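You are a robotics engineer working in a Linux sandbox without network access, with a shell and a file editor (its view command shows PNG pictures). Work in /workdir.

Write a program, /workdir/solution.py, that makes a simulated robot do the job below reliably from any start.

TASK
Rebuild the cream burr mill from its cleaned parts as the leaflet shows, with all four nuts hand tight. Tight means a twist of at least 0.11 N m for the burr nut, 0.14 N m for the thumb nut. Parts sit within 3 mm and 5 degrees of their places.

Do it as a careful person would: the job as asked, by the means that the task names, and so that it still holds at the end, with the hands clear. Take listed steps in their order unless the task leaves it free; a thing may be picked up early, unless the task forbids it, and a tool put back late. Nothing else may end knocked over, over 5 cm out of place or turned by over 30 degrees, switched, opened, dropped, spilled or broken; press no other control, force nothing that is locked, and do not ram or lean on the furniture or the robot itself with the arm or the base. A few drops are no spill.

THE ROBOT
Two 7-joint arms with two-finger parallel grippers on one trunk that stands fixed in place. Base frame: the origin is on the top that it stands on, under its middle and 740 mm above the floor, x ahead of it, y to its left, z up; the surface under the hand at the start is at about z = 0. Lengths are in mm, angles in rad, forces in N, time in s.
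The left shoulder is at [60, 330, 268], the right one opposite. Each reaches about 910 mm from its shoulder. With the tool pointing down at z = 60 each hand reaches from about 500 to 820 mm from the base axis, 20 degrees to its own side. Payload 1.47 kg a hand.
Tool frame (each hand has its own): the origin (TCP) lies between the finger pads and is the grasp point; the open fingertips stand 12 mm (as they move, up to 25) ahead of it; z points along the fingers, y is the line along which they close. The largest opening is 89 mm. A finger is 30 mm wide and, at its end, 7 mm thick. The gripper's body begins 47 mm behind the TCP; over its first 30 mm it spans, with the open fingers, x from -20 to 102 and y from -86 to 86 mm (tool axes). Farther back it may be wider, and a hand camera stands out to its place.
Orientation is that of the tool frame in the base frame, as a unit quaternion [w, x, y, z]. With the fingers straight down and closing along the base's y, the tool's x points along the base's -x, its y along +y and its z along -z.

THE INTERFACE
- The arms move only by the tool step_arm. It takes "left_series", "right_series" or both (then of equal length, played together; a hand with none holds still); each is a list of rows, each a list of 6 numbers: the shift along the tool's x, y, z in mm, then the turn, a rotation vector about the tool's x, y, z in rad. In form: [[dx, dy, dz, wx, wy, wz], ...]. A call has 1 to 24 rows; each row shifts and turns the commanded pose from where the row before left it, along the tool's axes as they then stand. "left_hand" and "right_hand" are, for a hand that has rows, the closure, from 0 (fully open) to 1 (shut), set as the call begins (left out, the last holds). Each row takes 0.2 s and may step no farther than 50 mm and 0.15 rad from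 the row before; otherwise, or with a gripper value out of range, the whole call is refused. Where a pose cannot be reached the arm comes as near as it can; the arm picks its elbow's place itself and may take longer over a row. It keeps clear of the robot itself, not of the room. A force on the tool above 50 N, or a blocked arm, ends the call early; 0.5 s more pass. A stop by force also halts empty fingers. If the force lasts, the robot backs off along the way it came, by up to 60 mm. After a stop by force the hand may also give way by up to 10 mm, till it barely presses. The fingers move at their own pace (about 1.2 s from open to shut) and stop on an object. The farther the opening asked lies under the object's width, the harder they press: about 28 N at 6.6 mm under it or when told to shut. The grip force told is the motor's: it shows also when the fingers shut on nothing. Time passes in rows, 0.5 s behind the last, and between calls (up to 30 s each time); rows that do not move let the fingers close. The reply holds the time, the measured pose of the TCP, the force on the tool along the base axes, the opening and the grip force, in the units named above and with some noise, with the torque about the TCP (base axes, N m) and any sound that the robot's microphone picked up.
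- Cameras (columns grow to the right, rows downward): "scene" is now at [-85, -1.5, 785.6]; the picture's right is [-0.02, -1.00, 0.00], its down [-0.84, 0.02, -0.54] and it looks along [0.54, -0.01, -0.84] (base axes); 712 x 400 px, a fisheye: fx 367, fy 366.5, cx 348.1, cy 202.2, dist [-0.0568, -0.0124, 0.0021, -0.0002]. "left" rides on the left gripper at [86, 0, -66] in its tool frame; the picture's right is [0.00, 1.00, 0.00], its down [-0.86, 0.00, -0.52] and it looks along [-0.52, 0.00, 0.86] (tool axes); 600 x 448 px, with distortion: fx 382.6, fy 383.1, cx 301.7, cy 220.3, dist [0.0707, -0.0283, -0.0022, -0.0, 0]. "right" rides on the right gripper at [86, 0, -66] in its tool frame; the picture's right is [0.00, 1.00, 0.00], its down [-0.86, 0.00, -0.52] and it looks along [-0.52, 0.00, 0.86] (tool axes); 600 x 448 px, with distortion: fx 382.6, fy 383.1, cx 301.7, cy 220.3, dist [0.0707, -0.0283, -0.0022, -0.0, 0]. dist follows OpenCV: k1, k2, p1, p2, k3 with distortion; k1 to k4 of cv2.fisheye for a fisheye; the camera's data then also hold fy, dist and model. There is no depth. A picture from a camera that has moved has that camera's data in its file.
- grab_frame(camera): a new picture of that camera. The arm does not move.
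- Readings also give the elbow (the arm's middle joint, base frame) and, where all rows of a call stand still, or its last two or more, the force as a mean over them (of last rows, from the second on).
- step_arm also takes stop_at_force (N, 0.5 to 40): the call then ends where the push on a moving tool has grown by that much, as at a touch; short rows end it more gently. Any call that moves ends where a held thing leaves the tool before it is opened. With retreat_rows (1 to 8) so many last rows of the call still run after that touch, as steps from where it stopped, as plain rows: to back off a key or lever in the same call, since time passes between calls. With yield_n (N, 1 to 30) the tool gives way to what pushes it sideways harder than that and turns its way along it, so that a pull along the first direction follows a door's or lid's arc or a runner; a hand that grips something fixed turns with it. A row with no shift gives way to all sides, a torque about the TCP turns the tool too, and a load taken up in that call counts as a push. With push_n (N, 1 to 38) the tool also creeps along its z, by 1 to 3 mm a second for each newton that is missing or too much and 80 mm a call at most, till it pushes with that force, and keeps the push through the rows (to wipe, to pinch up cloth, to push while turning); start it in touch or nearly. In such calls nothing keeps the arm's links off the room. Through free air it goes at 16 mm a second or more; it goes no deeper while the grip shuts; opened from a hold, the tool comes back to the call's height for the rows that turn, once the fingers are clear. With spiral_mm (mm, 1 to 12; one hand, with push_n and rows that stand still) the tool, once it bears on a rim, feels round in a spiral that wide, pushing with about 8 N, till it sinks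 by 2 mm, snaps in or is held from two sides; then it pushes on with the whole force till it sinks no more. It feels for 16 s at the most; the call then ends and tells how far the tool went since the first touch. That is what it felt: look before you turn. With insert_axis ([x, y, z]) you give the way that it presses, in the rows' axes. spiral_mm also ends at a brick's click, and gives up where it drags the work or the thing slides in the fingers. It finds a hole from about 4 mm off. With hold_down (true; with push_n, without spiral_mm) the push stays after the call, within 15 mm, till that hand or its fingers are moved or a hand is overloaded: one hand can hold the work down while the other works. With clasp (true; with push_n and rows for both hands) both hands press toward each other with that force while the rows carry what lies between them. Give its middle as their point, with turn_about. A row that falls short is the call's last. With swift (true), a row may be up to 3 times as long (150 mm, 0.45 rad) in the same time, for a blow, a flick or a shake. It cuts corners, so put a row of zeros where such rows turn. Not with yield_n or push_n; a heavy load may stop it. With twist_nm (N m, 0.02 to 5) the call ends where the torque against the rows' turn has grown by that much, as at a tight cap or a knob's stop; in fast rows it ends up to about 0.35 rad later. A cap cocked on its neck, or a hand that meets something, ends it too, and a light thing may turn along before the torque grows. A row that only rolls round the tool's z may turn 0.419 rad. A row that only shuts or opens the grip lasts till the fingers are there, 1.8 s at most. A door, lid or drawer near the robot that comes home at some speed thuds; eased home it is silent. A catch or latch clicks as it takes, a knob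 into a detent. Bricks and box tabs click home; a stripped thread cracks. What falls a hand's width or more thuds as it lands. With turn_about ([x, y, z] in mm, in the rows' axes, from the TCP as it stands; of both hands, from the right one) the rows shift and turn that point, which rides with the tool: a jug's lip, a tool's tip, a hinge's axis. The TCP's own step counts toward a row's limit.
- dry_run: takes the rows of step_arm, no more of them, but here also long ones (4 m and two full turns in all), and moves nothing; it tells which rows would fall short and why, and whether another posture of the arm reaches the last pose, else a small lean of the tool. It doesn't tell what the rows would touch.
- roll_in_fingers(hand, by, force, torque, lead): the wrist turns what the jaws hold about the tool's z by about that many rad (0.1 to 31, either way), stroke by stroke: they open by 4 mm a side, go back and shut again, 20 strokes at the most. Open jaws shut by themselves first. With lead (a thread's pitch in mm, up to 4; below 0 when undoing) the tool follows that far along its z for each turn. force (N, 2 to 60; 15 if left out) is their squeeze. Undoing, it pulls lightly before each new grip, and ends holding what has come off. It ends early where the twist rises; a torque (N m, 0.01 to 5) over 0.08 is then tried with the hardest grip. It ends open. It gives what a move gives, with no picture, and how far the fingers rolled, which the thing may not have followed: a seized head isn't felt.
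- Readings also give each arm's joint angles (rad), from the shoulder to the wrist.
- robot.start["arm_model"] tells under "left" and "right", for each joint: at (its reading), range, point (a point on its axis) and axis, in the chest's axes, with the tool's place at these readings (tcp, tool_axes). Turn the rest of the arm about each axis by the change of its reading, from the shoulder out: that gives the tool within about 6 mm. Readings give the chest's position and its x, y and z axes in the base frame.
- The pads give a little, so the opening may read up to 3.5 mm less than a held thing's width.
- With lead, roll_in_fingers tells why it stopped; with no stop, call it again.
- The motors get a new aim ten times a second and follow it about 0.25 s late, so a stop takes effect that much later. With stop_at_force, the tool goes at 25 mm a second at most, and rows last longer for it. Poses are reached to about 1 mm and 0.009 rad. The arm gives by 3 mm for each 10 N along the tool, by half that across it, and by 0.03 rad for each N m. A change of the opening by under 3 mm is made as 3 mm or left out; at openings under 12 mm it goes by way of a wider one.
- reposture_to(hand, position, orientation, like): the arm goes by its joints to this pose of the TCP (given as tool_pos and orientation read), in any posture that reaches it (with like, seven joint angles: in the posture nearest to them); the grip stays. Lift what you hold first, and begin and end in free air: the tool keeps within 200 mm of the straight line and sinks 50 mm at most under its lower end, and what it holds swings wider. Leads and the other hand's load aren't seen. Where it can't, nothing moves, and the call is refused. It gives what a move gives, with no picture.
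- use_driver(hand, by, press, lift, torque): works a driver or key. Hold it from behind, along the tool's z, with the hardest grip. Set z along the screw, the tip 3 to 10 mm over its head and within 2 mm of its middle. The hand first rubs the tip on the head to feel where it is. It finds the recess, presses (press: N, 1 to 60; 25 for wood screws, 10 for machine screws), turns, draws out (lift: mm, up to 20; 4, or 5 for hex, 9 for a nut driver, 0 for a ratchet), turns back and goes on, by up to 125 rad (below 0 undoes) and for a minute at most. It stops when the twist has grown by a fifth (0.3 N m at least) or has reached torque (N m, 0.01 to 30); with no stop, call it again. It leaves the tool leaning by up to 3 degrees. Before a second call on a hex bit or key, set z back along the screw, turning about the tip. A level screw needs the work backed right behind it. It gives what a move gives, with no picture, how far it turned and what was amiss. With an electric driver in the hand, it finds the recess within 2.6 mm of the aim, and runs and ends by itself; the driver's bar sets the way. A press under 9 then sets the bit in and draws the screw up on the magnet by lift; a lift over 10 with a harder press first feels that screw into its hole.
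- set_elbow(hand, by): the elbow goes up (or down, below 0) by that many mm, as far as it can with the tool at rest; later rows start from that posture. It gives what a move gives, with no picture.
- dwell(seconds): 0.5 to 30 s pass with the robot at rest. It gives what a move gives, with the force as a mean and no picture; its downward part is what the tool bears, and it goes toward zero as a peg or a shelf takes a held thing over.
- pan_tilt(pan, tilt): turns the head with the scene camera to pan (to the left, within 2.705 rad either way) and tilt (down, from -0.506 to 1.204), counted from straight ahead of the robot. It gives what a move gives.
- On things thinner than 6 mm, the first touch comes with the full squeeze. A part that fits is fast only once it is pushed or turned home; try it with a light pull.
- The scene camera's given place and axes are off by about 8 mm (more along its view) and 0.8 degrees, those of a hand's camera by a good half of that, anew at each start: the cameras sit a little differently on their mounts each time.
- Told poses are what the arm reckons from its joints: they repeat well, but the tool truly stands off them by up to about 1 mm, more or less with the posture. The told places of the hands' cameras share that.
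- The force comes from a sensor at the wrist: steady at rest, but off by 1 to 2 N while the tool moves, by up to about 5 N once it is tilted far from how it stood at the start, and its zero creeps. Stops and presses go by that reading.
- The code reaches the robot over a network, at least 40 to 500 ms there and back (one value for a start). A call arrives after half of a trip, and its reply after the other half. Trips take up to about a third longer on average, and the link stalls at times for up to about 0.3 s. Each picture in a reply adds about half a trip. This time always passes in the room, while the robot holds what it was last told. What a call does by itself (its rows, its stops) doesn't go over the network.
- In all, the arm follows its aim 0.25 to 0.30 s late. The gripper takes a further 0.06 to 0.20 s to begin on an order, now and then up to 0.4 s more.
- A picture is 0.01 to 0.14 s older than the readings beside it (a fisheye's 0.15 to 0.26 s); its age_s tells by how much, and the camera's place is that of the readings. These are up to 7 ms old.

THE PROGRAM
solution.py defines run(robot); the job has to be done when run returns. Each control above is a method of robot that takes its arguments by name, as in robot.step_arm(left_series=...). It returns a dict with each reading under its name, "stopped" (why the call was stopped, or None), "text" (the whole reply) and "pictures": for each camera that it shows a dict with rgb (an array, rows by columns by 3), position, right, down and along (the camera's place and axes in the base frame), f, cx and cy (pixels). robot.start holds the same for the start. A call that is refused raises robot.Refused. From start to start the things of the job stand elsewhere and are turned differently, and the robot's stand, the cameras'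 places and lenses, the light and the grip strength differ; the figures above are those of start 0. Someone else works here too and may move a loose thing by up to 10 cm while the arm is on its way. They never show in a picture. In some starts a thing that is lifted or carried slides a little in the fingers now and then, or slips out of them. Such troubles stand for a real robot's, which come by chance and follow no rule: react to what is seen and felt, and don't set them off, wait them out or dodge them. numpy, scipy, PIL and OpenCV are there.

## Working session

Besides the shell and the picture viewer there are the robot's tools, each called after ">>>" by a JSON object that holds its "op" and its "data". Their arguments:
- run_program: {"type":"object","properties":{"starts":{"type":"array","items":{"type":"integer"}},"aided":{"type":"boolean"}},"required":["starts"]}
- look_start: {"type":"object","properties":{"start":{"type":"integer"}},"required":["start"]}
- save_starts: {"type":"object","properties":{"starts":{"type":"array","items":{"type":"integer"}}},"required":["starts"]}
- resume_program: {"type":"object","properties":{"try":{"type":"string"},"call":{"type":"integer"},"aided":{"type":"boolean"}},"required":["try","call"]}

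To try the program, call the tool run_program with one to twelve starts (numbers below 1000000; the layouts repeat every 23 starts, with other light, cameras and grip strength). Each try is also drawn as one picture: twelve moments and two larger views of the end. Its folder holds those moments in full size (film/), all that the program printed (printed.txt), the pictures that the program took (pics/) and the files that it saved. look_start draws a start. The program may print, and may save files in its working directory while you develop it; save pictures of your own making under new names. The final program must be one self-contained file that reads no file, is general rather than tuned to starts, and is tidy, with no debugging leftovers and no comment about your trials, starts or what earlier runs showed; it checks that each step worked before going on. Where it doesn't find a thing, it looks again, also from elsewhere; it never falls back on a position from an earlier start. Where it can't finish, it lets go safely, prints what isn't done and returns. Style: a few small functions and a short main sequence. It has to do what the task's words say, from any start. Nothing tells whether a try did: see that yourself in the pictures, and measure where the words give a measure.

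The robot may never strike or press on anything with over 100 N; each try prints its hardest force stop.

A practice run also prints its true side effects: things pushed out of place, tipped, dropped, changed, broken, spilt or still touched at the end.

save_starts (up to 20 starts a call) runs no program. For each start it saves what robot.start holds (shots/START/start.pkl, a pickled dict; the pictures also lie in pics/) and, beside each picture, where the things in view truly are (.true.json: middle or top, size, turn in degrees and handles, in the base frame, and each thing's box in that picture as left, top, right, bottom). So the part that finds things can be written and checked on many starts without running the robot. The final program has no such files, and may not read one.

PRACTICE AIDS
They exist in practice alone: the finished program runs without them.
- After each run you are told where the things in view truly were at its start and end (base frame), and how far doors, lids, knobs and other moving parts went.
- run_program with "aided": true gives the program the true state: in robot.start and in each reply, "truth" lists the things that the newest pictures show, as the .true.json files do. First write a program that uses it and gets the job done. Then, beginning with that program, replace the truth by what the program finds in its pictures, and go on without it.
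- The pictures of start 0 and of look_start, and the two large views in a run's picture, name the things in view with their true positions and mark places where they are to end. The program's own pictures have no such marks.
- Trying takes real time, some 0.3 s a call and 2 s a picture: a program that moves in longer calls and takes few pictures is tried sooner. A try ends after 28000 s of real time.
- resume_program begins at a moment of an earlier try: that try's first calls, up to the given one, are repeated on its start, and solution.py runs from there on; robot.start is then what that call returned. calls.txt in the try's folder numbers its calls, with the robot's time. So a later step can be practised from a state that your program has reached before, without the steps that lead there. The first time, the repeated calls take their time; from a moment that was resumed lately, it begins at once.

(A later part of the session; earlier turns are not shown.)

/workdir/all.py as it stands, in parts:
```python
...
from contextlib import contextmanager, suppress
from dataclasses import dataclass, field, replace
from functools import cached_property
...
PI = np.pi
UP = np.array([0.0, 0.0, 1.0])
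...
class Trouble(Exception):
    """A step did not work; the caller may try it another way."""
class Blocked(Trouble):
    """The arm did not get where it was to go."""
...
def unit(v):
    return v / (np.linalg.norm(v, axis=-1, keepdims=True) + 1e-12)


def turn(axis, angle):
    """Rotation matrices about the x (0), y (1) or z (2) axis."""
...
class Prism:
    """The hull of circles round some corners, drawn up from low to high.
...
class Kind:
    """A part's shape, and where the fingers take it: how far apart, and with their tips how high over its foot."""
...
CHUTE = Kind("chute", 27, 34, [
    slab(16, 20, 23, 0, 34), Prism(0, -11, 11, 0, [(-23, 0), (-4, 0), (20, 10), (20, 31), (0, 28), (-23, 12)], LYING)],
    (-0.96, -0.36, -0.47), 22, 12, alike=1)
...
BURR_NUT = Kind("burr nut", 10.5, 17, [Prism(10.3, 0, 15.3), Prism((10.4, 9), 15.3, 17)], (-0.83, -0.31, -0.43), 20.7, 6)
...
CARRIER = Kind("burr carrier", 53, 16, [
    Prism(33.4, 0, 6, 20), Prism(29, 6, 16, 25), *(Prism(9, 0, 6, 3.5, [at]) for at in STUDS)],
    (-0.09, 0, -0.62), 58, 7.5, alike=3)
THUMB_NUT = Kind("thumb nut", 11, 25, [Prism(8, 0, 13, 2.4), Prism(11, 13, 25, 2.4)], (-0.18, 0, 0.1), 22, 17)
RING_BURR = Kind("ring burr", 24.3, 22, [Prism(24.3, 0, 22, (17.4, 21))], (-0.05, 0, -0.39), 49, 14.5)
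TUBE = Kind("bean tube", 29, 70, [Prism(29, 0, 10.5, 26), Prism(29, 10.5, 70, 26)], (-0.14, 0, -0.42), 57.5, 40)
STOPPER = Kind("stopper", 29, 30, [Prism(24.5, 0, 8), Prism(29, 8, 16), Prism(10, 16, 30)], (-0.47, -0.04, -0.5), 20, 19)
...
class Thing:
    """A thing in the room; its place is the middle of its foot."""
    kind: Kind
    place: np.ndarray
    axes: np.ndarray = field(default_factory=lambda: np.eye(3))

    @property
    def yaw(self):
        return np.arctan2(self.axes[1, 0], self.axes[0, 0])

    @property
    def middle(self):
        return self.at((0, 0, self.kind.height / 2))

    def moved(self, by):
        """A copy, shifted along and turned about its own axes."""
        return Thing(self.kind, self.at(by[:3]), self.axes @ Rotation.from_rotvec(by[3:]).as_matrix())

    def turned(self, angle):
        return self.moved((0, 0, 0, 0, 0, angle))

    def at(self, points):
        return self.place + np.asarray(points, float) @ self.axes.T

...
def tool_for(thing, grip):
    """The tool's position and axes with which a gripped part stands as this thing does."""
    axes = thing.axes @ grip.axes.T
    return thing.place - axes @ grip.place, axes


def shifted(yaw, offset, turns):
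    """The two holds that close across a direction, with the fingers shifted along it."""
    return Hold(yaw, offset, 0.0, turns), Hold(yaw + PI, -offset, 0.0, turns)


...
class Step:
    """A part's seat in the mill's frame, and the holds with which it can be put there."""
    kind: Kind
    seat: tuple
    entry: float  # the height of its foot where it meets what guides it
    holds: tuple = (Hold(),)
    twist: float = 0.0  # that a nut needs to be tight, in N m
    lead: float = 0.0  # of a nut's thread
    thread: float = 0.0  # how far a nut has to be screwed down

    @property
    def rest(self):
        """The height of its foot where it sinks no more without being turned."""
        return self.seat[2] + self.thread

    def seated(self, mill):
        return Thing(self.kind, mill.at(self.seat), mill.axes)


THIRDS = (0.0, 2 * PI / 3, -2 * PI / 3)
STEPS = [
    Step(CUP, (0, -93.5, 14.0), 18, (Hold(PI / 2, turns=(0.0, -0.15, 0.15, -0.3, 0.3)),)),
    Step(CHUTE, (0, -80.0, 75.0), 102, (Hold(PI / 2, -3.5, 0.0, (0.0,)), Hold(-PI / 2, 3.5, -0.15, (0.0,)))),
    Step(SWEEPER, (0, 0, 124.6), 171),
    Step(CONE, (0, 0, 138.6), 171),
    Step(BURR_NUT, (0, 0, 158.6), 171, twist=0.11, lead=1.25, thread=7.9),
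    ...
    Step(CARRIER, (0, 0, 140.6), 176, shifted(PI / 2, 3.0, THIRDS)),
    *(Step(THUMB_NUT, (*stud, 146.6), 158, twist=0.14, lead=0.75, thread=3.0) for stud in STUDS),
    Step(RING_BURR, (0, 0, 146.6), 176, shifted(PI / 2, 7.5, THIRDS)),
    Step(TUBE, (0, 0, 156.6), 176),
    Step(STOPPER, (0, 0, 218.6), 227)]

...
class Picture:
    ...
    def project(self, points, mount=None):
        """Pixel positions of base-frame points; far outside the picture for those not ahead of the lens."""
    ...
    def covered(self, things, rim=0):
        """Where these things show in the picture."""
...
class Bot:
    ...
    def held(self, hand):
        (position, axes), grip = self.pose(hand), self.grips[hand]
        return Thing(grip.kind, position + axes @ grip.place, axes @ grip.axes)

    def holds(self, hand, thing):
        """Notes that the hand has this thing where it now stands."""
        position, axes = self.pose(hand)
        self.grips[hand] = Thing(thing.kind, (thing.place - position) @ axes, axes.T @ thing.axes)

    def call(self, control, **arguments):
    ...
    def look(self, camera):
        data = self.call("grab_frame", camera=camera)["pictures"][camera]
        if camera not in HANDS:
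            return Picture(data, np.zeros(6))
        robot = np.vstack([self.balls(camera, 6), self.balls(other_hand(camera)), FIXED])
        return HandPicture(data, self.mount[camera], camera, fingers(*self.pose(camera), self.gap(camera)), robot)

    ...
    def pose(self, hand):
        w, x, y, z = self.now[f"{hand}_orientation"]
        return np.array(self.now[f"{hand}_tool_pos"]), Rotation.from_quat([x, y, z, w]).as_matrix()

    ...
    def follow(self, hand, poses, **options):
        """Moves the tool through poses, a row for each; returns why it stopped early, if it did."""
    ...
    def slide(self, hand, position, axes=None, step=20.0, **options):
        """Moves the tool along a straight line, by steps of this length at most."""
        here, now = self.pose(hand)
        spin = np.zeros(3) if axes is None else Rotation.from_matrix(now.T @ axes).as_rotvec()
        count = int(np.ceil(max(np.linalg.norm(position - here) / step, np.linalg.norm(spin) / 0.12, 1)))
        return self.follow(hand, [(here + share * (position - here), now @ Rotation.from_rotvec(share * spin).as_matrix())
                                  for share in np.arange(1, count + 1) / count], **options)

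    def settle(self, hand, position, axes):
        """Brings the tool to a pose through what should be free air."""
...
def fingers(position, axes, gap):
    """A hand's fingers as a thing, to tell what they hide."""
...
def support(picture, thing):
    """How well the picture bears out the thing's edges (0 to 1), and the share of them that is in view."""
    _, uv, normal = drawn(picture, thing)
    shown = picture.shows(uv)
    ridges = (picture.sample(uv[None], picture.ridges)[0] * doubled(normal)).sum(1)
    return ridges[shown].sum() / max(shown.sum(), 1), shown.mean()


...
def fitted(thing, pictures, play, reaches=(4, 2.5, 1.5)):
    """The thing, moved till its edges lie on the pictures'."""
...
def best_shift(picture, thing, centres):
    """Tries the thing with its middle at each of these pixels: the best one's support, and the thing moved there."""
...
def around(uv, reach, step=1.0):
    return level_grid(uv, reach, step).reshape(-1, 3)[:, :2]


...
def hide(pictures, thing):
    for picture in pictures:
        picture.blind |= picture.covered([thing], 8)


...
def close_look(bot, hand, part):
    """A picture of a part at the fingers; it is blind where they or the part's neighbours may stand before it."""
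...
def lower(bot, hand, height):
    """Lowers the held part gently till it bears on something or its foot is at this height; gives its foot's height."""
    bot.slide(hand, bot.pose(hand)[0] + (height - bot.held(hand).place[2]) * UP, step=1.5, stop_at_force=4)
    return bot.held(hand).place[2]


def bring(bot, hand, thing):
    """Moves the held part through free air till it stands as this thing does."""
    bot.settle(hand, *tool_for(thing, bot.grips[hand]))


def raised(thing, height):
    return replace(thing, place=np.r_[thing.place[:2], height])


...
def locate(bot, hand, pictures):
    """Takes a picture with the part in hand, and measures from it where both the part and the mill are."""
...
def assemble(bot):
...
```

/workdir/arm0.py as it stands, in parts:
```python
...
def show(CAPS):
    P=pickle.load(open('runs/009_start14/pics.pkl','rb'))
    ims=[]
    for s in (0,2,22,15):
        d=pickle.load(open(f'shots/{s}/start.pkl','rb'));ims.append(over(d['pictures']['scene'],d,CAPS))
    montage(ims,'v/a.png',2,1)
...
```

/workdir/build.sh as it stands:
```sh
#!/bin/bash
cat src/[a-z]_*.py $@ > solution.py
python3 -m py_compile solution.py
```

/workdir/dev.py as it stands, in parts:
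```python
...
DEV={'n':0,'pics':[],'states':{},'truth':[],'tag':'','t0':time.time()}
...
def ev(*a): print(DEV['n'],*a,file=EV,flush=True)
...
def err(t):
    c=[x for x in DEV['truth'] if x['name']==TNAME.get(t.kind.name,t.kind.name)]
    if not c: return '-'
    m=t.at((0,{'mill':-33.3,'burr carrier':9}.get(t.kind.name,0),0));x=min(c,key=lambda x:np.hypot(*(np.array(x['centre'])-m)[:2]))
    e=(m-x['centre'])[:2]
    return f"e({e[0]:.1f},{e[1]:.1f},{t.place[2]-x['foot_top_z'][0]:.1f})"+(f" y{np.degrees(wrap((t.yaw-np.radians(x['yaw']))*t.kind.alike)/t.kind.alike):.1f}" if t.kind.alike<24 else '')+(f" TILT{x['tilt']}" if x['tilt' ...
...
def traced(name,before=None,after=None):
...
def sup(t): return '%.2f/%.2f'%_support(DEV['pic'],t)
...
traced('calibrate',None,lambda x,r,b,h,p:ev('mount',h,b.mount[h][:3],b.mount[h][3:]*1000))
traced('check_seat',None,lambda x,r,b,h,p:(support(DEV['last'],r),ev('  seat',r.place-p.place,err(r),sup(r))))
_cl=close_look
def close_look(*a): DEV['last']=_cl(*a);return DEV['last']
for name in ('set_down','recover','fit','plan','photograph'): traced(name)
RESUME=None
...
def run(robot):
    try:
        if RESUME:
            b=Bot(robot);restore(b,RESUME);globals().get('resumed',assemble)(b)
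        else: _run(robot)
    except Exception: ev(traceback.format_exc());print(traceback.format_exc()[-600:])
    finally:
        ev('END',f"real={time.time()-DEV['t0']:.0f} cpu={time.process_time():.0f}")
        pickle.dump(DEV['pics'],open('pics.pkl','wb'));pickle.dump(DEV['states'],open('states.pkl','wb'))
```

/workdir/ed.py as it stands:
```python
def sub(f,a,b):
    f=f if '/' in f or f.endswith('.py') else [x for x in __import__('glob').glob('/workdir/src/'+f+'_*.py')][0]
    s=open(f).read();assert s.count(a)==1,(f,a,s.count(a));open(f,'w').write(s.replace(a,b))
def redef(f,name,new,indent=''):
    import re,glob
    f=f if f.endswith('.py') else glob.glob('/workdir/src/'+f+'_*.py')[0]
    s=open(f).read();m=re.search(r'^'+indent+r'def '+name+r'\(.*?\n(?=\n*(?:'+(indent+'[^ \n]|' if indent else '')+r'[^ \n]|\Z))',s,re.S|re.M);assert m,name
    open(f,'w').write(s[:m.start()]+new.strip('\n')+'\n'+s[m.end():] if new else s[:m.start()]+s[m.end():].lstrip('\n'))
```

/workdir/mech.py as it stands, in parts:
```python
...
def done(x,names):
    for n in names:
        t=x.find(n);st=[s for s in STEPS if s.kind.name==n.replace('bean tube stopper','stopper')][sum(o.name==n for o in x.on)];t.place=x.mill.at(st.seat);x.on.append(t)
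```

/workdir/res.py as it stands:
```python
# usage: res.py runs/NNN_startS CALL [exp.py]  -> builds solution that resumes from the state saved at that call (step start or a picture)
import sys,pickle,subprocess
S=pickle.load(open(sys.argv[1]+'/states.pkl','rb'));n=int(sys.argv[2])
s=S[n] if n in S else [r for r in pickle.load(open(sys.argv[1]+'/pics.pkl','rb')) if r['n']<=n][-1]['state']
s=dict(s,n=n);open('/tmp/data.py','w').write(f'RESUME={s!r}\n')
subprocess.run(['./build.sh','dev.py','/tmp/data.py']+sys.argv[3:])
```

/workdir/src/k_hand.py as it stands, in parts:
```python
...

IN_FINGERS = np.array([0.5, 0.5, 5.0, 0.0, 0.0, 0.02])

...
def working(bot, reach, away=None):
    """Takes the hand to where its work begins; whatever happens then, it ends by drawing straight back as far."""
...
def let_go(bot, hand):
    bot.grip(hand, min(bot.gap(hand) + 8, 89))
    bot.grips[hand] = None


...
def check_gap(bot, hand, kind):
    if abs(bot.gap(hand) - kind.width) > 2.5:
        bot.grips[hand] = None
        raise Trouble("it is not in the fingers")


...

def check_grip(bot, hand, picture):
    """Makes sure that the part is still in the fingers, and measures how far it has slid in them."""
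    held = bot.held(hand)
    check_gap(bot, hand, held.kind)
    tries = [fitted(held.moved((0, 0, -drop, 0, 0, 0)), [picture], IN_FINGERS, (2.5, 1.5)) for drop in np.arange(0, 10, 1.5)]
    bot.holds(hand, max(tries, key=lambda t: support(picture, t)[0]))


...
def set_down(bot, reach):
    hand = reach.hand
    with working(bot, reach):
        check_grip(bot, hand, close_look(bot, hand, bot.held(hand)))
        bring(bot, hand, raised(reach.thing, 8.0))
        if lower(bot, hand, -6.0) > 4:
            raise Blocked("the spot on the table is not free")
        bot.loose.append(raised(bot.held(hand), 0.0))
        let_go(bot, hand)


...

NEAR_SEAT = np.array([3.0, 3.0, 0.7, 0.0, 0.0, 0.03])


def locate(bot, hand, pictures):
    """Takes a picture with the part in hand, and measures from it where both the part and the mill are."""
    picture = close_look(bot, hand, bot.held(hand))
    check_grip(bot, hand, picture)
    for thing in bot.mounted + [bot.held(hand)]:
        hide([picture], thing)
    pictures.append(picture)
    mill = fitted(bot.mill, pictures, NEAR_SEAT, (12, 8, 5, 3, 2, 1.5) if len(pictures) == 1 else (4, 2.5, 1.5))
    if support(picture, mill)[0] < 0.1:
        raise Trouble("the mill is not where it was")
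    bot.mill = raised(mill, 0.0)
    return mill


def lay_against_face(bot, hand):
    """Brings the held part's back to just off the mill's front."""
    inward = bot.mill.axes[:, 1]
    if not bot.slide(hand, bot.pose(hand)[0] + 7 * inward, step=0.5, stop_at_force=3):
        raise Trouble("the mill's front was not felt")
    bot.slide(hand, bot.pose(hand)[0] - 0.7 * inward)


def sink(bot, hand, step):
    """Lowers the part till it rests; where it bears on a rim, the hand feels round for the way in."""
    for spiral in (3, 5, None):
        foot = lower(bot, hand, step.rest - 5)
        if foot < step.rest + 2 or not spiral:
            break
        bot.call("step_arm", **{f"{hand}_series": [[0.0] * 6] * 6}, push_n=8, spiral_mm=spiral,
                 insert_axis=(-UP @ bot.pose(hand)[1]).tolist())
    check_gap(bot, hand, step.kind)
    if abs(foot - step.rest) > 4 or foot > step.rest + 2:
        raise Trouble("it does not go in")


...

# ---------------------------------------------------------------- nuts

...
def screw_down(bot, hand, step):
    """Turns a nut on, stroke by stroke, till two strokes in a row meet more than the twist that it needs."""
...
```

View /tmp/v.png

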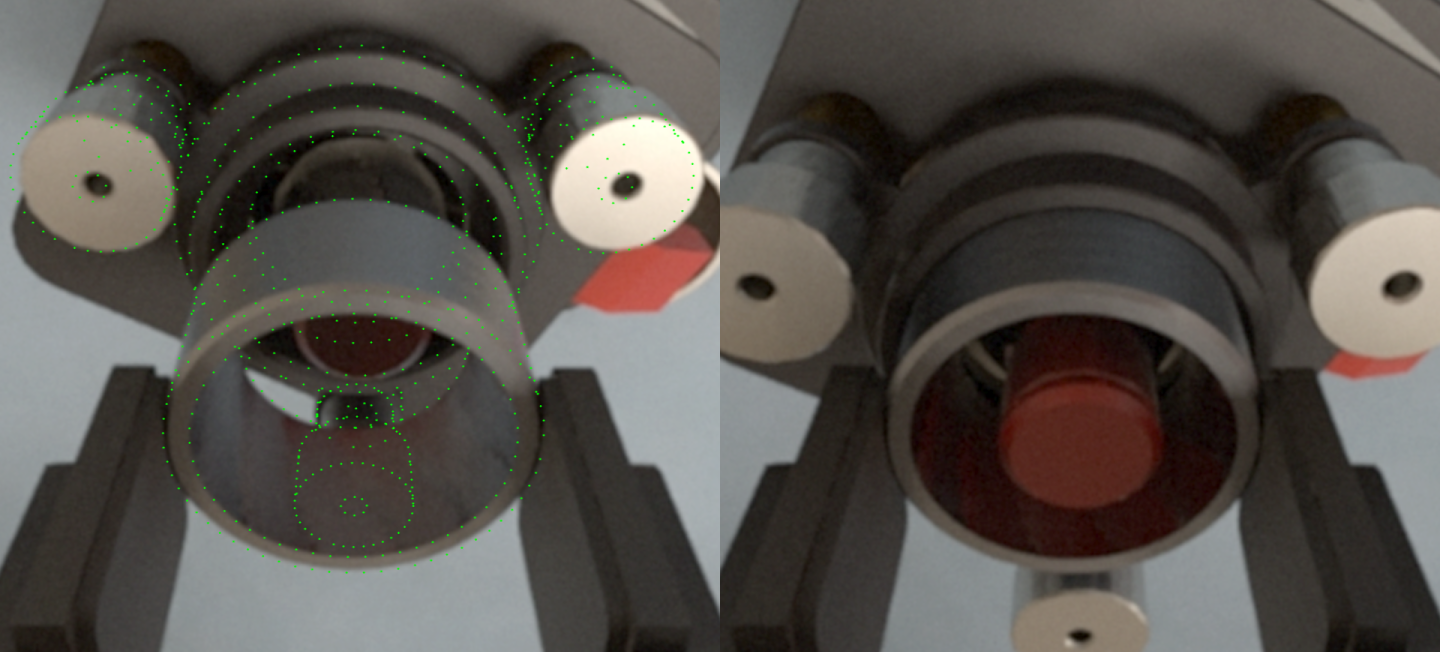

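```bash
cd /workdir
cat > exp.py <<'E'
def tr(b,h,name):
    b.look(h);t=[x for x in DEV['truth'] if x['name']==name][0]
    return f"{t['foot_top_z']} t{t['tilt']}"
def wrench(b,h): return np.r_[b.now[h+'_ft_force'],b.now[h+'_ft_torque']]
def resumed(b):
    h='left';step=STEPS[12];pics=[]
    b.now.update(b.robot.dwell(seconds=.5))
    m=locate(b,h,[]);seat=replace(step.seated(m),axes=turn(2,b.held(h).yaw));ax=b.pose(h)[1]
    seat.place=seat.place+ax@np.array([.9,.7,0])
    p0=tool_for(raised(seat,156.6),b.grips[h])[0]
    b.settle(h,p0+ax@(0,2.5,-4),ax);b.call('dwell',seconds=1);w0=wrench(b,h)
    b.slide(h,p0+ax@(0,2.5,3),ax,step=.4,stop_at_force=2);z=(b.pose(h)[0]-p0)@ax[:,2];ev('TRY rim',z,wrench(b,h)-w0)
    for r,n in ((2.2,8),(1.4,8),(.8,8),(0,1)):
      for k in range(n):
        e=r*np.array([np.cos(k*2*PI/n),np.sin(k*2*PI/n)]);here=b.pose(h)[0]
        b.follow(h,[(here-2.5*ax[:,2],ax)]+[(p0+ax@(*e,z-1.5),ax)]*3);w0=wrench(b,h)
        b.follow(h,[(p0+ax@(*e,z+d),ax) for d in (-.5,.4,1.2,1.2,1.2)]);w=wrench(b,h)-w0
        ev('TRY',e,(b.pose(h)[0]-p0)@ax-(0,0,z),'F',w[:3]@ax,'M',w[3:]@ax*100,tr(b,h,'ring burr') if r<2 or k==7 else '')
E
python3 res.py runs/030_start2 896 exp.py
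```

```text
(no output)
```

>>> {"op": "resume_program", "data": {"try": "030_start2", "call": 896, "aided": true}}

```text
start 2: the program ran to its end; ended at 1805 s after 74 calls; force stops 0; side effects: bg ring is still touched; picture: runs/032_start2/film.png
truly, at the start (base frame, mm): burr mill middle [416.0, -218.0, 86.0], turned -106.0 degrees; dosing cup middle [135.0, -108.0, 26.0], turned -9.0 degrees; chute middle [544.0, -63.0, 17.0], turned 77.0 degrees; sweeper wheel middle [317.0, -91.0, 7.0], turned -90.0 degrees; cone burr middle [184.0, -222.0, 10.0], turned 46.0 degrees; burr carrier middle [354.0, -415.0, 8.0], turned 48.0 degrees; spacer middle [448.0, -506.0, 8.0], turned 155.0 degrees; bean tube middle [422.0, 234.0, 35.0], turned -76.0 degrees; bean tube stopper middle [328.0, 176.0, 15.0], turned 106.0 degrees; burr nut middle [177.0, 42.0, 9.0], turned 14.0 degrees; thumb nut middle [374.0, -593.0, 13.0], turned 116.0 degrees; thumb nut middle [363.0, -646.0, 13.0], turned 77.0 degrees; leaflet middle [583.0, -607.0, 133.0], turned -93.0 degrees
truly, at the end (base frame, mm): burr mill middle [415.0, -219.0, 86.0], turned -106.0 degrees; dosing cup middle [356.0, -202.0, 40.0], turned -125.0 degrees; chute middle [370.0, -207.0, 92.0], turned -106.0 degrees; cone burr middle [447.0, -228.0, 149.0], turned 86.0 degrees; burr carrier middle [440.0, -235.0, 149.0], turned 134.0 degrees; ring burr middle [448.0, -229.0, 166.0], turned 124.0 degrees; spacer middle [490.0, -241.0, 133.0], turned -84.0 degrees; spacer middle [416.0, -259.0, 133.0], turned -114.0 degrees; bean tube stopper middle [328.0, 176.0, 15.0], turned 106.0 degrees; burr nut middle [447.0, -228.0, 168.0], turned 133.0 degrees; thumb nut middle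 [415.0, -259.0, 158.0], turned 176.0 degrees; thumb nut middle [489.0, -240.0, 158.0], turned 59.0 degrees; thumb nut middle [436.0, -185.0, 158.0], turned 150.0 degrees; leaflet middle [583.0, -607.0, 133.0], turned -93.0 degrees
```

```bash
cd /workdir && grep "TRY\|  x\|!\|END\|Error" runs/032_start2/ev.txt | cut -c1-170 | sed 's/\.0\b//g; s/TRY//; s/  */ /g'
```

```text
901 rim -0.7427975161439725 [ 0.2 0.1 0.1 -0. 0. 0. ]
903 [2.2 0. ] [ 2.1 -0.2 -0.7] F [-1.3 -0.2 -2.9] M [ 4.6 6.3 -3. ] 
905 [1.6 1.6] [1.3 1.2 0.8] F [-0.6 1.2 -2.5] M [-5.1 -0.2 5. ] 
907 [0. 2.2] [-0.4 2.4 0. ] F [ 0.3 -1.1 -1.2] M [ 0.8 9.5 -1.9] 
909 [-1.6 1.6] [-1.9 1. 0.6] F [ 0.1 -0.8 -0.5] M [-2.9 7.6 -1.9] 
911 [-2.2 0. ] [-2. -0.3 0.9] F [ 0.5 0.7 -0.2] M [ 1.2 -0.7 2. ] 
913 [-1.6 -1.6] [-1.4 -1.2 -0.2] F [ 1.8 1.8 -3.6] M [-0.4 6. 4. ] 
915 [-0. -2.2] [-0.2 -1.8 -0.3] F [ 0.2 1. -1.5] M [8. 0.9 1. ] 
918 [ 1.6 -1.6] [ 1.7 -1.5 -0.2] F [-1.7 0.6 -2.3] M [ 6.4 11.8 0.1] [153, 181] t6
921 [1.4 0. ] [1.5 0. 0.9] F [-0.4 -1.1 -0.5] M [-7.8 -1.9 -2. ] [152, 181] t6
924 [1. 1.] [0.7 1.4 0.8] F [-0.1 -0.5 0.3] M [-7.7 2.2 0. ] [152, 181] t6
927 [0. 1.4] [0.3 1.6 0.6] F [-0.2 -0.3 -0.5] M [-1.2 4.9 0. ] [152, 181] t7
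930 [-1. 1.] [-0.3 1.2 1.2] F [-0.3 0. -0.3] M [6.4 7.7 1. ] [152, 181] t6
933 [-1.4 0. ] [-0.9 0.1 0.9] F [ 0.1 -0.2 -0.1] M [-3.1 0.3 1. ] [151, 181] t7
936 [-1. -1.] [-1.3 -1. 0.2] F [ 0. 0.8 -1.5] M [0. 0. 0.] [152, 182] t6
939 [-0. -1.4] [ 0.5 -1. 0.6] F [-0.2 0.7 -1.3] M [-2.9 3.4 0. ] [152, 182] t7
942 [ 1. -1.] [ 0.9 -0.9 0.6] F [-0.5 -0.1 -0.2] M [-1.7 6.8 0.1] [152, 182] t6
945 [0.8 0. ] [ 0. -0.3 1.1] F [-0.2 -0.4 0.1] M [-4.4 1. -1. ] [152, 181] t6
948 [0.6 0.6] [0.8 0.6 1.3] F [-0. 0.1 0.3] M [ 1.2 -0.7 -0. ] [151, 181] t6
951 [0. 0.8] [-0.3 0.2 1.2] F [-0.1 0.3 -0.1] M [ 6.3 -0.5 -0. ] [152, 181] t6
954 [-0.6 0.6] [-1. 1. 0.6] F [ 0.5 -0.4 -0.2] M [-6.6 -6.7 -0. ] [152, 181] t6
957 [-0.8 0. ] [-1. 0.1 1.3] F [-0. -0.4 -0.3] M [-7.3 0.3 0. ] [151, 181] t7
960 [-0.6 -0.6] [-0.3 -1. 0.5] F [ 0.1 0.7 -0.9] M [ 3.2 -0.3 1. ] [152, 181] t6
963 [-0. -0.8] [ 0.5 -0.3 1. ] F [-0.2 -0. -0.3] M [-2.9 3.4 0. ] [152, 181] t6
966 [ 0.6 -0.6] [ 0.5 -0.7 0.5] F [-0.1 1.3 -1.8] M [7.5 2.9 1. ] [152, 181] t6
969 [0. 0.] [-0.1 0.3 1.3] F [0.3 0.2 0.1] M [ 2.9 -3.4 -1. ] [152, 181] t6
969 END real=242 cpu=1
```

```bash
cd /workdir
python3 - <<'E'
from ed import *
sub('c','Kind("ring burr", 24.3, 22, [Prism(24.3, 0, 22, (17.4, 21))]','Kind("ring burr", 24.5, 22, [Prism(24.5, 0, 22, (17.5, 21.1))]')
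E
cat > exp.py <<'E'
def tr(b,h,name):
    b.look(h);t=[x for x in DEV['truth'] if x['name']==name][0]
    return f"{t['foot_top_z']} t{t['tilt']}"
def pivoted(held,pin,a):
    c=held.at((0,0,(held.kind.tips+held.kind.height)/2));R=Rotation.from_rotvec(a*pin).as_matrix()
    return Thing(held.kind,c+R@(held.place-c),R@held.axes)
def measure(b,h,guide):
    p=close_look(b,h,b.held(h));held=b.held(h);ax=b.pose(h)[1]
    tries=[fitted(pivoted(held,ax[:,1],a),[p],np.array([.7,.7,1.5,.03,.03,0]),(2.5,1.5,1.5)) for a in np.arange(-4,5)*.05]
    held=max(tries,key=lambda t:support(p,t)[0]);s=support(p,held)[0];b.holds(h,held);hide([p],held)
    for j in (9,10,11): p.blind|=p.covered([STEPS[j].seated(b.mill)],3)
    g=fitted(guide,[p],np.array([2,2,1,0,0,.02]),(4,2.5,1.5))
    gr=b.grips[h];ev('TRY  m',f'{s:.2f}',gr.place,np.degrees(gr.axes[:2,2]),'guide',(g.place-guide.place)@ax);return g
def resumed(b):
    h='left';step=STEPS[12];b.now.update(b.robot.dwell(seconds=.5));locate(b,h,[]);guide=STEPS[8].seated(b.mill)
    ax=b.pose(h)[1];X=unit(ax[:,0]*(1,1,0));Y=np.cross(UP,X);yaw=b.held(h).yaw
    bring(b,h,Thing(RING_BURR,guide.place+(164-140.6)*UP,turn(2,yaw)))
    for e in ((0,0),(0,0),(.8,0),(-.8,0),(0,.8),(0,-.8),(.7,.7),(-.7,.7),(-.7,-.7),(.7,-.7),(1.3,0),(-1.3,0),(0,0)):
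        g=measure(b,h,guide);rim=g.place+16*UP+e[0]*X+e[1]*Y
        d=1 if b.grips[h].axes[0,2]<0 else -1   # lean so as to undo the lean in the fingers
        def pose(x,y,z,a): return tool_for(Thing(RING_BURR,rim+d*x*X+y*Y+z*UP,Rotation.from_rotvec(d*a*Y).as_matrix()@turn(2,yaw)),b.grips[h])
        b.slide(h,*pose(-2,0,5,.07),step=3)
        way=[(-2,0,3,.07),(-2,0,1.5,.07),(-2,0,.5,.07),(-2,0,-.3,.07),(-1,0,-.3,.07),(0,0,-.3,.07),(.8,0,-.3,.07),(.8,0,-.5,.07),
             (.8,.9,-1,.07),(.8,.9,-1.3,.07),(.8,-.9,-1.7,.07),(.8,-.9,-2.1,.07),(.8,.8,-2.5,.07),(.8,.8,-3,.07),(.6,-.6,-3.5,.06),(.4,0,-4,.05),(0,0,-4.5,.03),(0,0,-5,.01),(0,0,-5,0)]
        s=b.follow(h,[pose(*w) for w in way],stop_at_force=14);F=np.array(b.now[h+'_ft_force'])@ax;a=tr(b,h,'ring burr')
        z=lower(b,h,143);c=tr(b,h,'ring burr')
        ev('TRY',e,d,'stop' if s else '',F,a,'| z',round(z,1),c)
        b.slide(h,b.pose(h)[0]+(165-z)*UP,step=5,stop_at_force=15)
E
python3 res.py runs/030_start2 896 exp.py
```

```text
(no output)
```

>>> {"op": "resume_program", "data": {"try": "030_start2", "call": 896, "aided": true}}

```text
start 2: the program ran to its end; ended at 1850 s after 94 calls; force stops 0; side effects: bg ring is still touched; picture: runs/033_start2/film.png
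truly, at the start (base frame, mm): burr mill middle [416.0, -218.0, 86.0], turned -106.0 degrees; dosing cup middle [135.0, -108.0, 26.0], turned -9.0 degrees; chute middle [544.0, -63.0, 17.0], turned 77.0 degrees; sweeper wheel middle [317.0, -91.0, 7.0], turned -90.0 degrees; cone burr middle [184.0, -222.0, 10.0], turned 46.0 degrees; burr carrier middle [354.0, -415.0, 8.0], turned 48.0 degrees; spacer middle [448.0, -506.0, 8.0], turned 155.0 degrees; bean tube middle [422.0, 234.0, 35.0], turned -76.0 degrees; bean tube stopper middle [328.0, 176.0, 15.0], turned 106.0 degrees; burr nut middle [177.0, 42.0, 9.0], turned 14.0 degrees; thumb nut middle [374.0, -593.0, 13.0], turned 116.0 degrees; thumb nut middle [363.0, -646.0, 13.0], turned 77.0 degrees; leaflet middle [583.0, -607.0, 133.0], turned -93.0 degrees
truly, at the end (base frame, mm): burr mill middle [415.0, -219.0, 86.0], turned -106.0 degrees; dosing cup middle [356.0, -202.0, 40.0], turned -125.0 degrees; chute middle [370.0, -207.0, 92.0], turned -106.0 degrees; sweeper wheel middle [447.0, -228.0, 132.0], turned -91.0 degrees; cone burr middle [447.0, -229.0, 149.0], turned 87.0 degrees; burr carrier middle [440.0, -234.0, 149.0], turned 134.0 degrees; ring burr middle [447.0, -226.0, 178.0], turned 120.0 degrees; spacer middle [490.0, -241.0, 133.0], turned -84.0 degrees; spacer middle [416.0, -259.0, 133.0], turned -114.0 degrees; bean tube middle [422.0, 234.0, 35.0], turned -76.0 degrees; bean tube stopper middle [328.0, 176.0, 15.0], turned 106.0 degrees; burr nut middle [447.0, -228.0, 168.0], turned 133.0 degrees; thumb nut middle [415.0, -259.0, 158.0], turned 177.0 degrees; thumb nut middle [489.0, -240.0, 158.0], turned 59.0 degrees; thumb nut middle [436.0, -185.0, 158.0], turned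 150.0 degrees; leaflet middle [583.0, -607.0, 133.0], turned -93.0 degrees
```

```bash
cd /workdir && grep "TRY\|  x\|!\|END\|Error" runs/033_start2/ev.txt | cut -c1-170 | sed 's/\.0\b//g; s/TRY//; s/  */ /g'
```

```text
899 m 0.49 [ 7.9 -0.4 35.5] [-0.4 0.7] guide [-0.4 0.7 -0.2]
904 (0, 0) 1 [-0.3 0.2 0.9] [149, 172] t1 | z 147 [146, 168] t0
906 m 0.51 [ 8.4 -0.5 35.1] [-2. 1.2] guide [ 0.1 0.1 -0.2]
911 (0, 0) 1 [ 3.4 0.9 -0.5] [148, 175] t5 | z 147.3 [146, 169] t1
913 m 0.50 [ 8.5 -0.4 35.1] [-1.9 0.8] guide [-0. 0.2 -0.1]
918 (0.8, 0) 1 [0.6 1.8 0.7] [149, 174] t3 | z 149.8 [147, 172] t3
920 m 0.48 [ 7.7 -0.5 35. ] [0.8 0.8] guide [ 0.2 0.3 -0.1]
925 (-0.8, 0) -1 [-0.3 3.4 0.8] [150, 173] t1 | z 147.1 [146, 168] t0
927 m 0.50 [ 7.8 -0.4 35.1] [0.4 0.8] guide [-0.2 0.4 -0. ]
932 (0, 0.8) -1 [-1.1 3.8 -0.2] [149, 172] t1 | z 147.2 [146, 169] t1
934 m 0.50 [ 7.9 -0.4 35. ] [0.3 0.8] guide [-0.5 0.5 -0.2]
939 (0, -0.8) -1 [-0.2 0.4 0.7] [150, 173] t1 | z 147.2 [146, 168] t0
941 m 0.50 [ 7.9 -0.5 35. ] [0.1 0.9] guide [-0.5 0.5 -0.1]
946 (0.7, 0.7) -1 [-2.5 2.7 -0.5] [150, 173] t1 | z 147.2 [146, 169] t1
948 m 0.50 [ 8.7 -0.4 34.9] [-1.7 1.3] guide [ 0.4 0.8 -0.1]
953 (-0.7, 0.7) 1 [ 3.1 1.8 -2. ] [149, 179] t9 | z 153.1 [147, 180] t11
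955 m 0.49 [ 6.9 -0.4 34.7] [3.8 1.3] guide [0.2 0.4 0.1]
960 (-0.7, -0.7) -1 [1.2 0.9 0.3] [150, 174] t1 | z 147.3 [146, 169] t1
962 m 0.51 [ 7.2 -0.4 34.6] [3.8 0.5] guide [-0.6 0.5 0.1]
967 (0.7, -0.7) -1 [-0.2 0.7 0.7] [151, 173] t1 | z 147.1 [146, 168] t1
969 m 0.53 [ 7.4 -0.2 34.7] [3.6 0.4] guide [-0.3 0.7 -0. ]
974 (1.3, 0) -1 [-7.2 3.7 -5.4] [154, 177] t2 | z 149.4 [145, 180] t13
976 m 0.18 [ 6.6 -0.1 34. ] [6.7 0. ] guide [-0.6 0.4 -0.1]
981 (-1.3, 0) -1 [ 2.8 0.6 -1.9] [145, 185] t17 | z 151.2 [144, 183] t17
983 m 0.19 [ 7.6 -0. 33.5] [ 3.5 -0.5] guide [-0.4 1. 0.1]
988 (0, 0) -1 [ 3.8 -0.3 -1.5] [145, 182] t16 | z 150.4 [144, 180] t13
989 END real=434 cpu=3
```

```bash
cd /workdir
python3 - <<'E'
from ed import *
sub('a','from dataclasses import','from copy import copy\nfrom dataclasses import')
sub('c','''    thread: float = 0.0  # how far a nut has to be screwed down
''','''    thread: float = 0.0  # how far a nut has to be screwed down
    guide: Kind = None  # for a wide, close fit: the part that it slides into or over
''')
sub('c','''176, shifted(PI / 2, 7.5, THIRDS)),
    Step(TUBE, (0, 0, 156.6), 176),
    Step(STOPPER, (0, 0, 218.6), 227)]''','''176, shifted(PI / 2, 7.5, THIRDS), guide=CARRIER),
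    Step(TUBE, (0, 0, 156.6), 176, guide=RING_BURR),
    Step(STOPPER, (0, 0, 218.6), 227, guide=TUBE)]''')
sub('c','lead=0.75','lead=0.8')
sub('c','''    @property
    def middle(self):''','''    @property
    def tilt(self):
        return np.arccos(min(self.axes[2, 2], 1))

    @property
    def middle(self):''')
sub('k','IN_FINGERS = np.array([0.5, 0.5, 5.0, 0.0, 0.0, 0.02])','IN_FINGERS = np.array([0.6, 0.6, 1.5, 0.0, 0.0, 0.02])')
redef('k','check_grip','''
def as_shown(picture, part):
    """The part where the picture shows it: it may have slid in the fingers, and a wide one tipped between them."""
    pin, pads = picture.fingers.axes[:, 1] @ part.axes, UP * (part.kind.tips + part.kind.height) / 2
    tries = [fitted(part.moved((0, 0, -drop, 0, 0, 0)), [picture], IN_FINGERS, (2.5, 1.5)) for drop in np.arange(-4.5, 10, 1.5)]
    for angle in np.r_[-5:0, 1:6] * 0.05 if part.kind.radius > 20 else ():
        tries.append(fitted(part.moved(np.r_[np.cross(pads, pin), pin] * angle), [picture],
                            IN_FINGERS + 0.03 * np.r_[0, 0, 0, np.abs(pin)], (2.5, 1.5, 1.5)))
    return max(tries, key=lambda t: support(picture, t)[0] - 0.03 * (t.axes[:, 2] @ part.axes[:, 2] < 1 - 1e-6)
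               - 0.005 * np.linalg.norm(t.place - part.place))


def check_grip(bot, hand):
    """Makes sure that the part is still in the fingers and measures how it sits there; gives the picture."""
    check_gap(bot, hand, bot.grips[hand].kind)
    picture = close_look(bot, hand, bot.held(hand))
    bot.holds(hand, as_shown(picture, bot.held(hand)))
    return picture
''')
sub('k','''        check_grip(bot, hand, close_look(bot, hand, bot.held(hand)))
        bring(bot, hand, raised(reach.thing, 8.0))
        if lower(bot, hand, -6.0) > 4:
            raise Blocked("the spot on the table is not free")
        bot.loose.append(raised(bot.held(hand), 0.0))''','''        check_grip(bot, hand)
        bring(bot, hand, raised(reach.thing, 10.0))
        if lower(bot, hand, -7.0) > 6:
            raise Blocked("the spot on the table is not free")
        bot.loose.append(raised(reach.thing, 0.0))''')
s=open('src/k_hand.py').read()
a=s.index('def locate(');b=s.index('def lay_against_face');c=s.index('def sink(');d=s.index('# ---------------------------------------------------------------- nuts')
s=s[:a].replace('0.0, 0.0, 0.03])\n\n\n','''0.0, 0.0, 0.03])
DIP_IN = np.array([  # a wide part's way into a close fit: shifts along and across its lean, height over the rim, lean
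    (-2, 0, 5, 1), (-2, 0, 3, 1), (-2, 0, 1.5, 1), (-2, 0, 0.5, 1), (-2, 0, -0.3, 1),  # its low edge dips in
    (-1, 0, -0.3, 1), (0, 0.7, -0.3, 1), (0.8, -0.7, -0.3, 1), (1.3, 0, -0.3, 1), (1.3, 0, -0.5, 1),  # and meets the wall
    (1.3, 1, -1, 1), (1.3, 1, -1.3, 1), (1.3, -1, -1.7, 1), (1.3, -1, -2.1, 1), (1.3, 0.9, -2.5, 1), (1.2, 0.9, -3, 1),
    (1, -0.7, -3.5, 0.85), (0.6, 0, -4, 0.7), (0.2, 0, -4.5, 0.4), (0, 0, -5, 0.15), (0, 0, -5, 0)]) * (1, 1, 1, 0.07)


''')+'''def screened(pictures, things):
    """Copies of the pictures that are blind where these things show."""
    copies = [copy(picture) for picture in pictures]
    for picture in copies:
        picture.blind = picture.blind | picture.covered(things, 8)
    return copies


def locate(bot, step, pictures):
    """Measures where the mill stands, and gives the step's seat as the pictures show it."""
    bare = screened(pictures, bot.mounted)
    mill = fitted(bot.mill, bare, NEAR_SEAT, (12, 8, 5, 3, 2, 1.5) if len(pictures) == 1 else (4, 2.5, 1.5))
    if support(bare[-1], mill)[0] < 0.1:
        raise Trouble("the mill is not where it was")
    bot.mill, seat = raised(mill, 0.0), step.seated(mill)
    if step.guide:
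        guide = next(done.seated(mill) for done in bot.done if done.kind is step.guide)
        clear = screened(pictures, [thing for thing in bot.mounted if thing.kind in (BURR_NUT, THUMB_NUT)])
        seen = best_shift(clear[0], guide, around(clear[0].project(guide.middle), 6))[1]
        seen = fitted(seen, clear, np.array([2, 2, 0.7, *[0.02 * (step.guide is TUBE)] * 2, 0.02]))
        seat.place += seen.at(step.guide.height * UP) - guide.at(step.guide.height * UP)
    return seat


def aim(bot, hand, step, twist):
    """Brings the held part close over its seat, looking twice on the way; gives the seat."""
    pictures = []
    for above in (14.0, 4.0):
        pictures += screened([check_grip(bot, hand)], [bot.held(hand)])
        seat = locate(bot, step, pictures).moved((0, -3.0 * (step.kind is CHUTE), 0, 0, 0, twist))
        if bot.held(hand).place[2] > step.entry + 30:
            bring(bot, hand, raised(seat, bot.held(hand).place[2]))
        bring(bot, hand, raised(seat, step.entry + above))
    return seat


'''+s[b:c]+'''def dip_in(bot, hand, step, seat):
    """Starts a wide part in its close fit leaning, low edge first: set down flat it would catch on the rim and tip."""
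    guide = next(done for done in bot.done if done.kind is step.guide)
    rim = seat.place + (guide.seat[2] + guide.kind.height - step.seat[2]) * UP
    low = unit(bot.pose(hand)[1][:, 0] * (1, 1, 0)) * (1 if bot.grips[hand].axes[0, 2] < 0 else -1)
    across, toward_wall = np.cross(UP, low), -low if step.kind.radius > guide.kind.radius else low
    poses = [tool_for(Thing(step.kind, rim + x * toward_wall + y * across + z * UP,
                            Rotation.from_rotvec(lean * across).as_matrix() @ seat.axes), bot.grips[hand])
             for x, y, z, lean in DIP_IN]
    bot.settle(hand, *poses[0])
    bot.follow(hand, poses[1:], stop_at_force=14)
    check_grip(bot, hand)
    part = bot.held(hand)
    if part.place[2] + 25 * np.sin(part.tilt) > rim[2] - 1.2:
        raise Trouble("it has caught on the rim")


def sink(bot, hand, step):
    """Lowers the part till it rests; where it bears on a rim, the hand feels round for the way in."""
    for spiral in (3, 5, None):
        foot = lower(bot, hand, step.rest - 5)
        if foot < step.rest + 2 or step.guide or not spiral:
            break
        bot.call("step_arm", **{f"{hand}_series": [[0.0] * 6] * 6}, push_n=8, spiral_mm=spiral,
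                 insert_axis=(-UP @ bot.pose(hand)[1]).tolist())
    check_grip(bot, hand)
    part = bot.held(hand)
    if not step.guide and (not -4 < part.place[2] - step.rest < 2.5 or part.tilt > 0.08):
        raise Trouble("it does not go in")


def insert(bot, hand, step, twist):
    """Lowers the held part into its seat; if it does not go in, lifts it and aims anew."""
    for tries_left in (2, 1, 0):
        seat = aim(bot, hand, step, twist)
        try:
            if step.kind is CHUTE:
                lay_against_face(bot, hand)
            if step.guide:
                dip_in(bot, hand, step, seat)
            return sink(bot, hand, step)
        except Trouble:
            if not tries_left or not bot.grips[hand] or bot.slide(
                    hand, bot.pose(hand)[0] + (step.entry + 20 - bot.held(hand).place[2]) * UP, step=5, stop_at_force=12):
                raise


def check_seat(bot, hand, part):
    return as_shown(close_look(bot, hand, part), part)


def fit(bot, reach, step):
    """Puts the held part in its seat."""
    hand, twist = reach.hand, reach.thing.yaw - bot.mill.yaw
    with working(bot, reach, UP):
        insert(bot, hand, step, twist)
        if step.twist:
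            screw_down(bot, hand, step)
        let_go(bot, hand)
    check_seat(bot, hand, step.seated(bot.mill).turned(twist))
    bot.done.append(step)


'''+s[d:]
open('src/k_hand.py','w').write(s)
s=open('dev.py').read()
import re
s=re.sub(r"traced\('check_grip'.*\n","traced('check_grip',lambda b,h:b.held(h),lambda x,r,b,h:(support(r,b.held(h)),ev('  grip',b.held(h).place-x.place,f't{np.degrees(b.held(h).tilt):.0f}',err(b.held(h)),sup(b.held(h)))))\n",s)
s=re.sub(r"traced\('locate'.*\n","traced('locate',lambda b,*a:b.mill,lambda x,r,b,st,p:ev('  mill',b.mill.place-x.place,err(b.mill),sup(b.mill),'seat',r.place-st.seated(b.mill).place))\n",s)
s=s.replace("ev('  seat',r.place-p.place,","ev('  seat',r.place-p.place,f't{np.degrees(r.tilt):.0f}',").replace("'set_down','recover'","'dip_in','sink','set_down','recover'")
s=s.replace("        ev('END',","        ev('TRUTH',[(t['name'],t['foot_top_z'],t['tilt']) for t in DEV['truth']]);ev('END',")
open('dev.py','w').write(s)
E
cat > exp.py <<'E'
def resumed(b):
    h='left';step=STEPS[12];b.now.update(b.robot.dwell(seconds=.5));twist=b.held(h).yaw-b.mill.yaw
    b.slide(h,b.pose(h)[0]+8*UP);top=b.pose(h)[0]
    insert(b,h,step,twist);let_go(b,h);b.slide(h,top);check_seat(b,h,step.seated(b.mill).turned(twist));b.done.append(step)
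    assemble(b)
E
python3 res.py runs/030_start2 896 exp.py
```

```text
(no output)
```

>>> {"op": "resume_program", "data": {"try": "030_start2", "call": 896, "aided": true}}

```text
start 2: the program ran to its end; ended at 1943 s after 155 calls; force stops 0; side effects: bg lid is still touched; picture: runs/034_start2/film.png
truly, at the start (base frame, mm): burr mill middle [416.0, -218.0, 86.0], turned -106.0 degrees; dosing cup middle [135.0, -108.0, 26.0], turned -9.0 degrees; chute middle [544.0, -63.0, 17.0], turned 77.0 degrees; sweeper wheel middle [317.0, -91.0, 7.0], turned -90.0 degrees; cone burr middle [184.0, -222.0, 10.0], turned 46.0 degrees; burr carrier middle [354.0, -415.0, 8.0], turned 48.0 degrees; spacer middle [448.0, -506.0, 8.0], turned 155.0 degrees; bean tube middle [422.0, 234.0, 35.0], turned -76.0 degrees; bean tube stopper middle [328.0, 176.0, 15.0], turned 106.0 degrees; burr nut middle [177.0, 42.0, 9.0], turned 14.0 degrees; thumb nut middle [374.0, -593.0, 13.0], turned 116.0 degrees; thumb nut middle [363.0, -646.0, 13.0], turned 77.0 degrees; leaflet middle [583.0, -607.0, 133.0], turned -93.0 degrees
truly, at the end (base frame, mm): burr mill middle [415.0, -219.0, 86.0], turned -106.0 degrees; dosing cup middle [356.0, -202.0, 40.0], turned -125.0 degrees; chute middle [370.0, -207.0, 92.0], turned -106.0 degrees; sweeper wheel middle [447.0, -228.0, 132.0], turned -91.0 degrees; cone burr middle [446.0, -228.0, 149.0], turned 85.0 degrees; burr carrier middle [440.0, -234.0, 149.0], turned 134.0 degrees; ring burr middle [328.0, -326.0, 11.0], turned 165.0 degrees; spacer middle [490.0, -240.0, 133.0], turned -84.0 degrees; spacer middle [416.0, -259.0, 133.0], turned -114.0 degrees; bean tube middle [389.0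, -372.0, 44.0], turned 135.0 degrees; bean tube stopper middle [390.0, -373.0, 86.0], turned -105.0 degrees; burr nut middle [447.0, -228.0, 168.0], turned 133.0 degrees; thumb nut middle [415.0, -259.0, 158.0], turned 175.0 degrees; thumb nut middle [489.0, -240.0, 158.0], turned 59.0 degrees; thumb nut middle [436.0, -185.0, 158.0], turned 150.0 degrees; leaflet middle [583.0, -607.0, 133.0], turned -93.0 degrees
stopper: the hand met something; trying again
stopper: the hand met something; trying again
stopper: it is not to be seen; trying again
stopper: it is not to be seen; trying again
stopper: it is not to be seen; trying again
stopper: it is not to be seen; trying again
```

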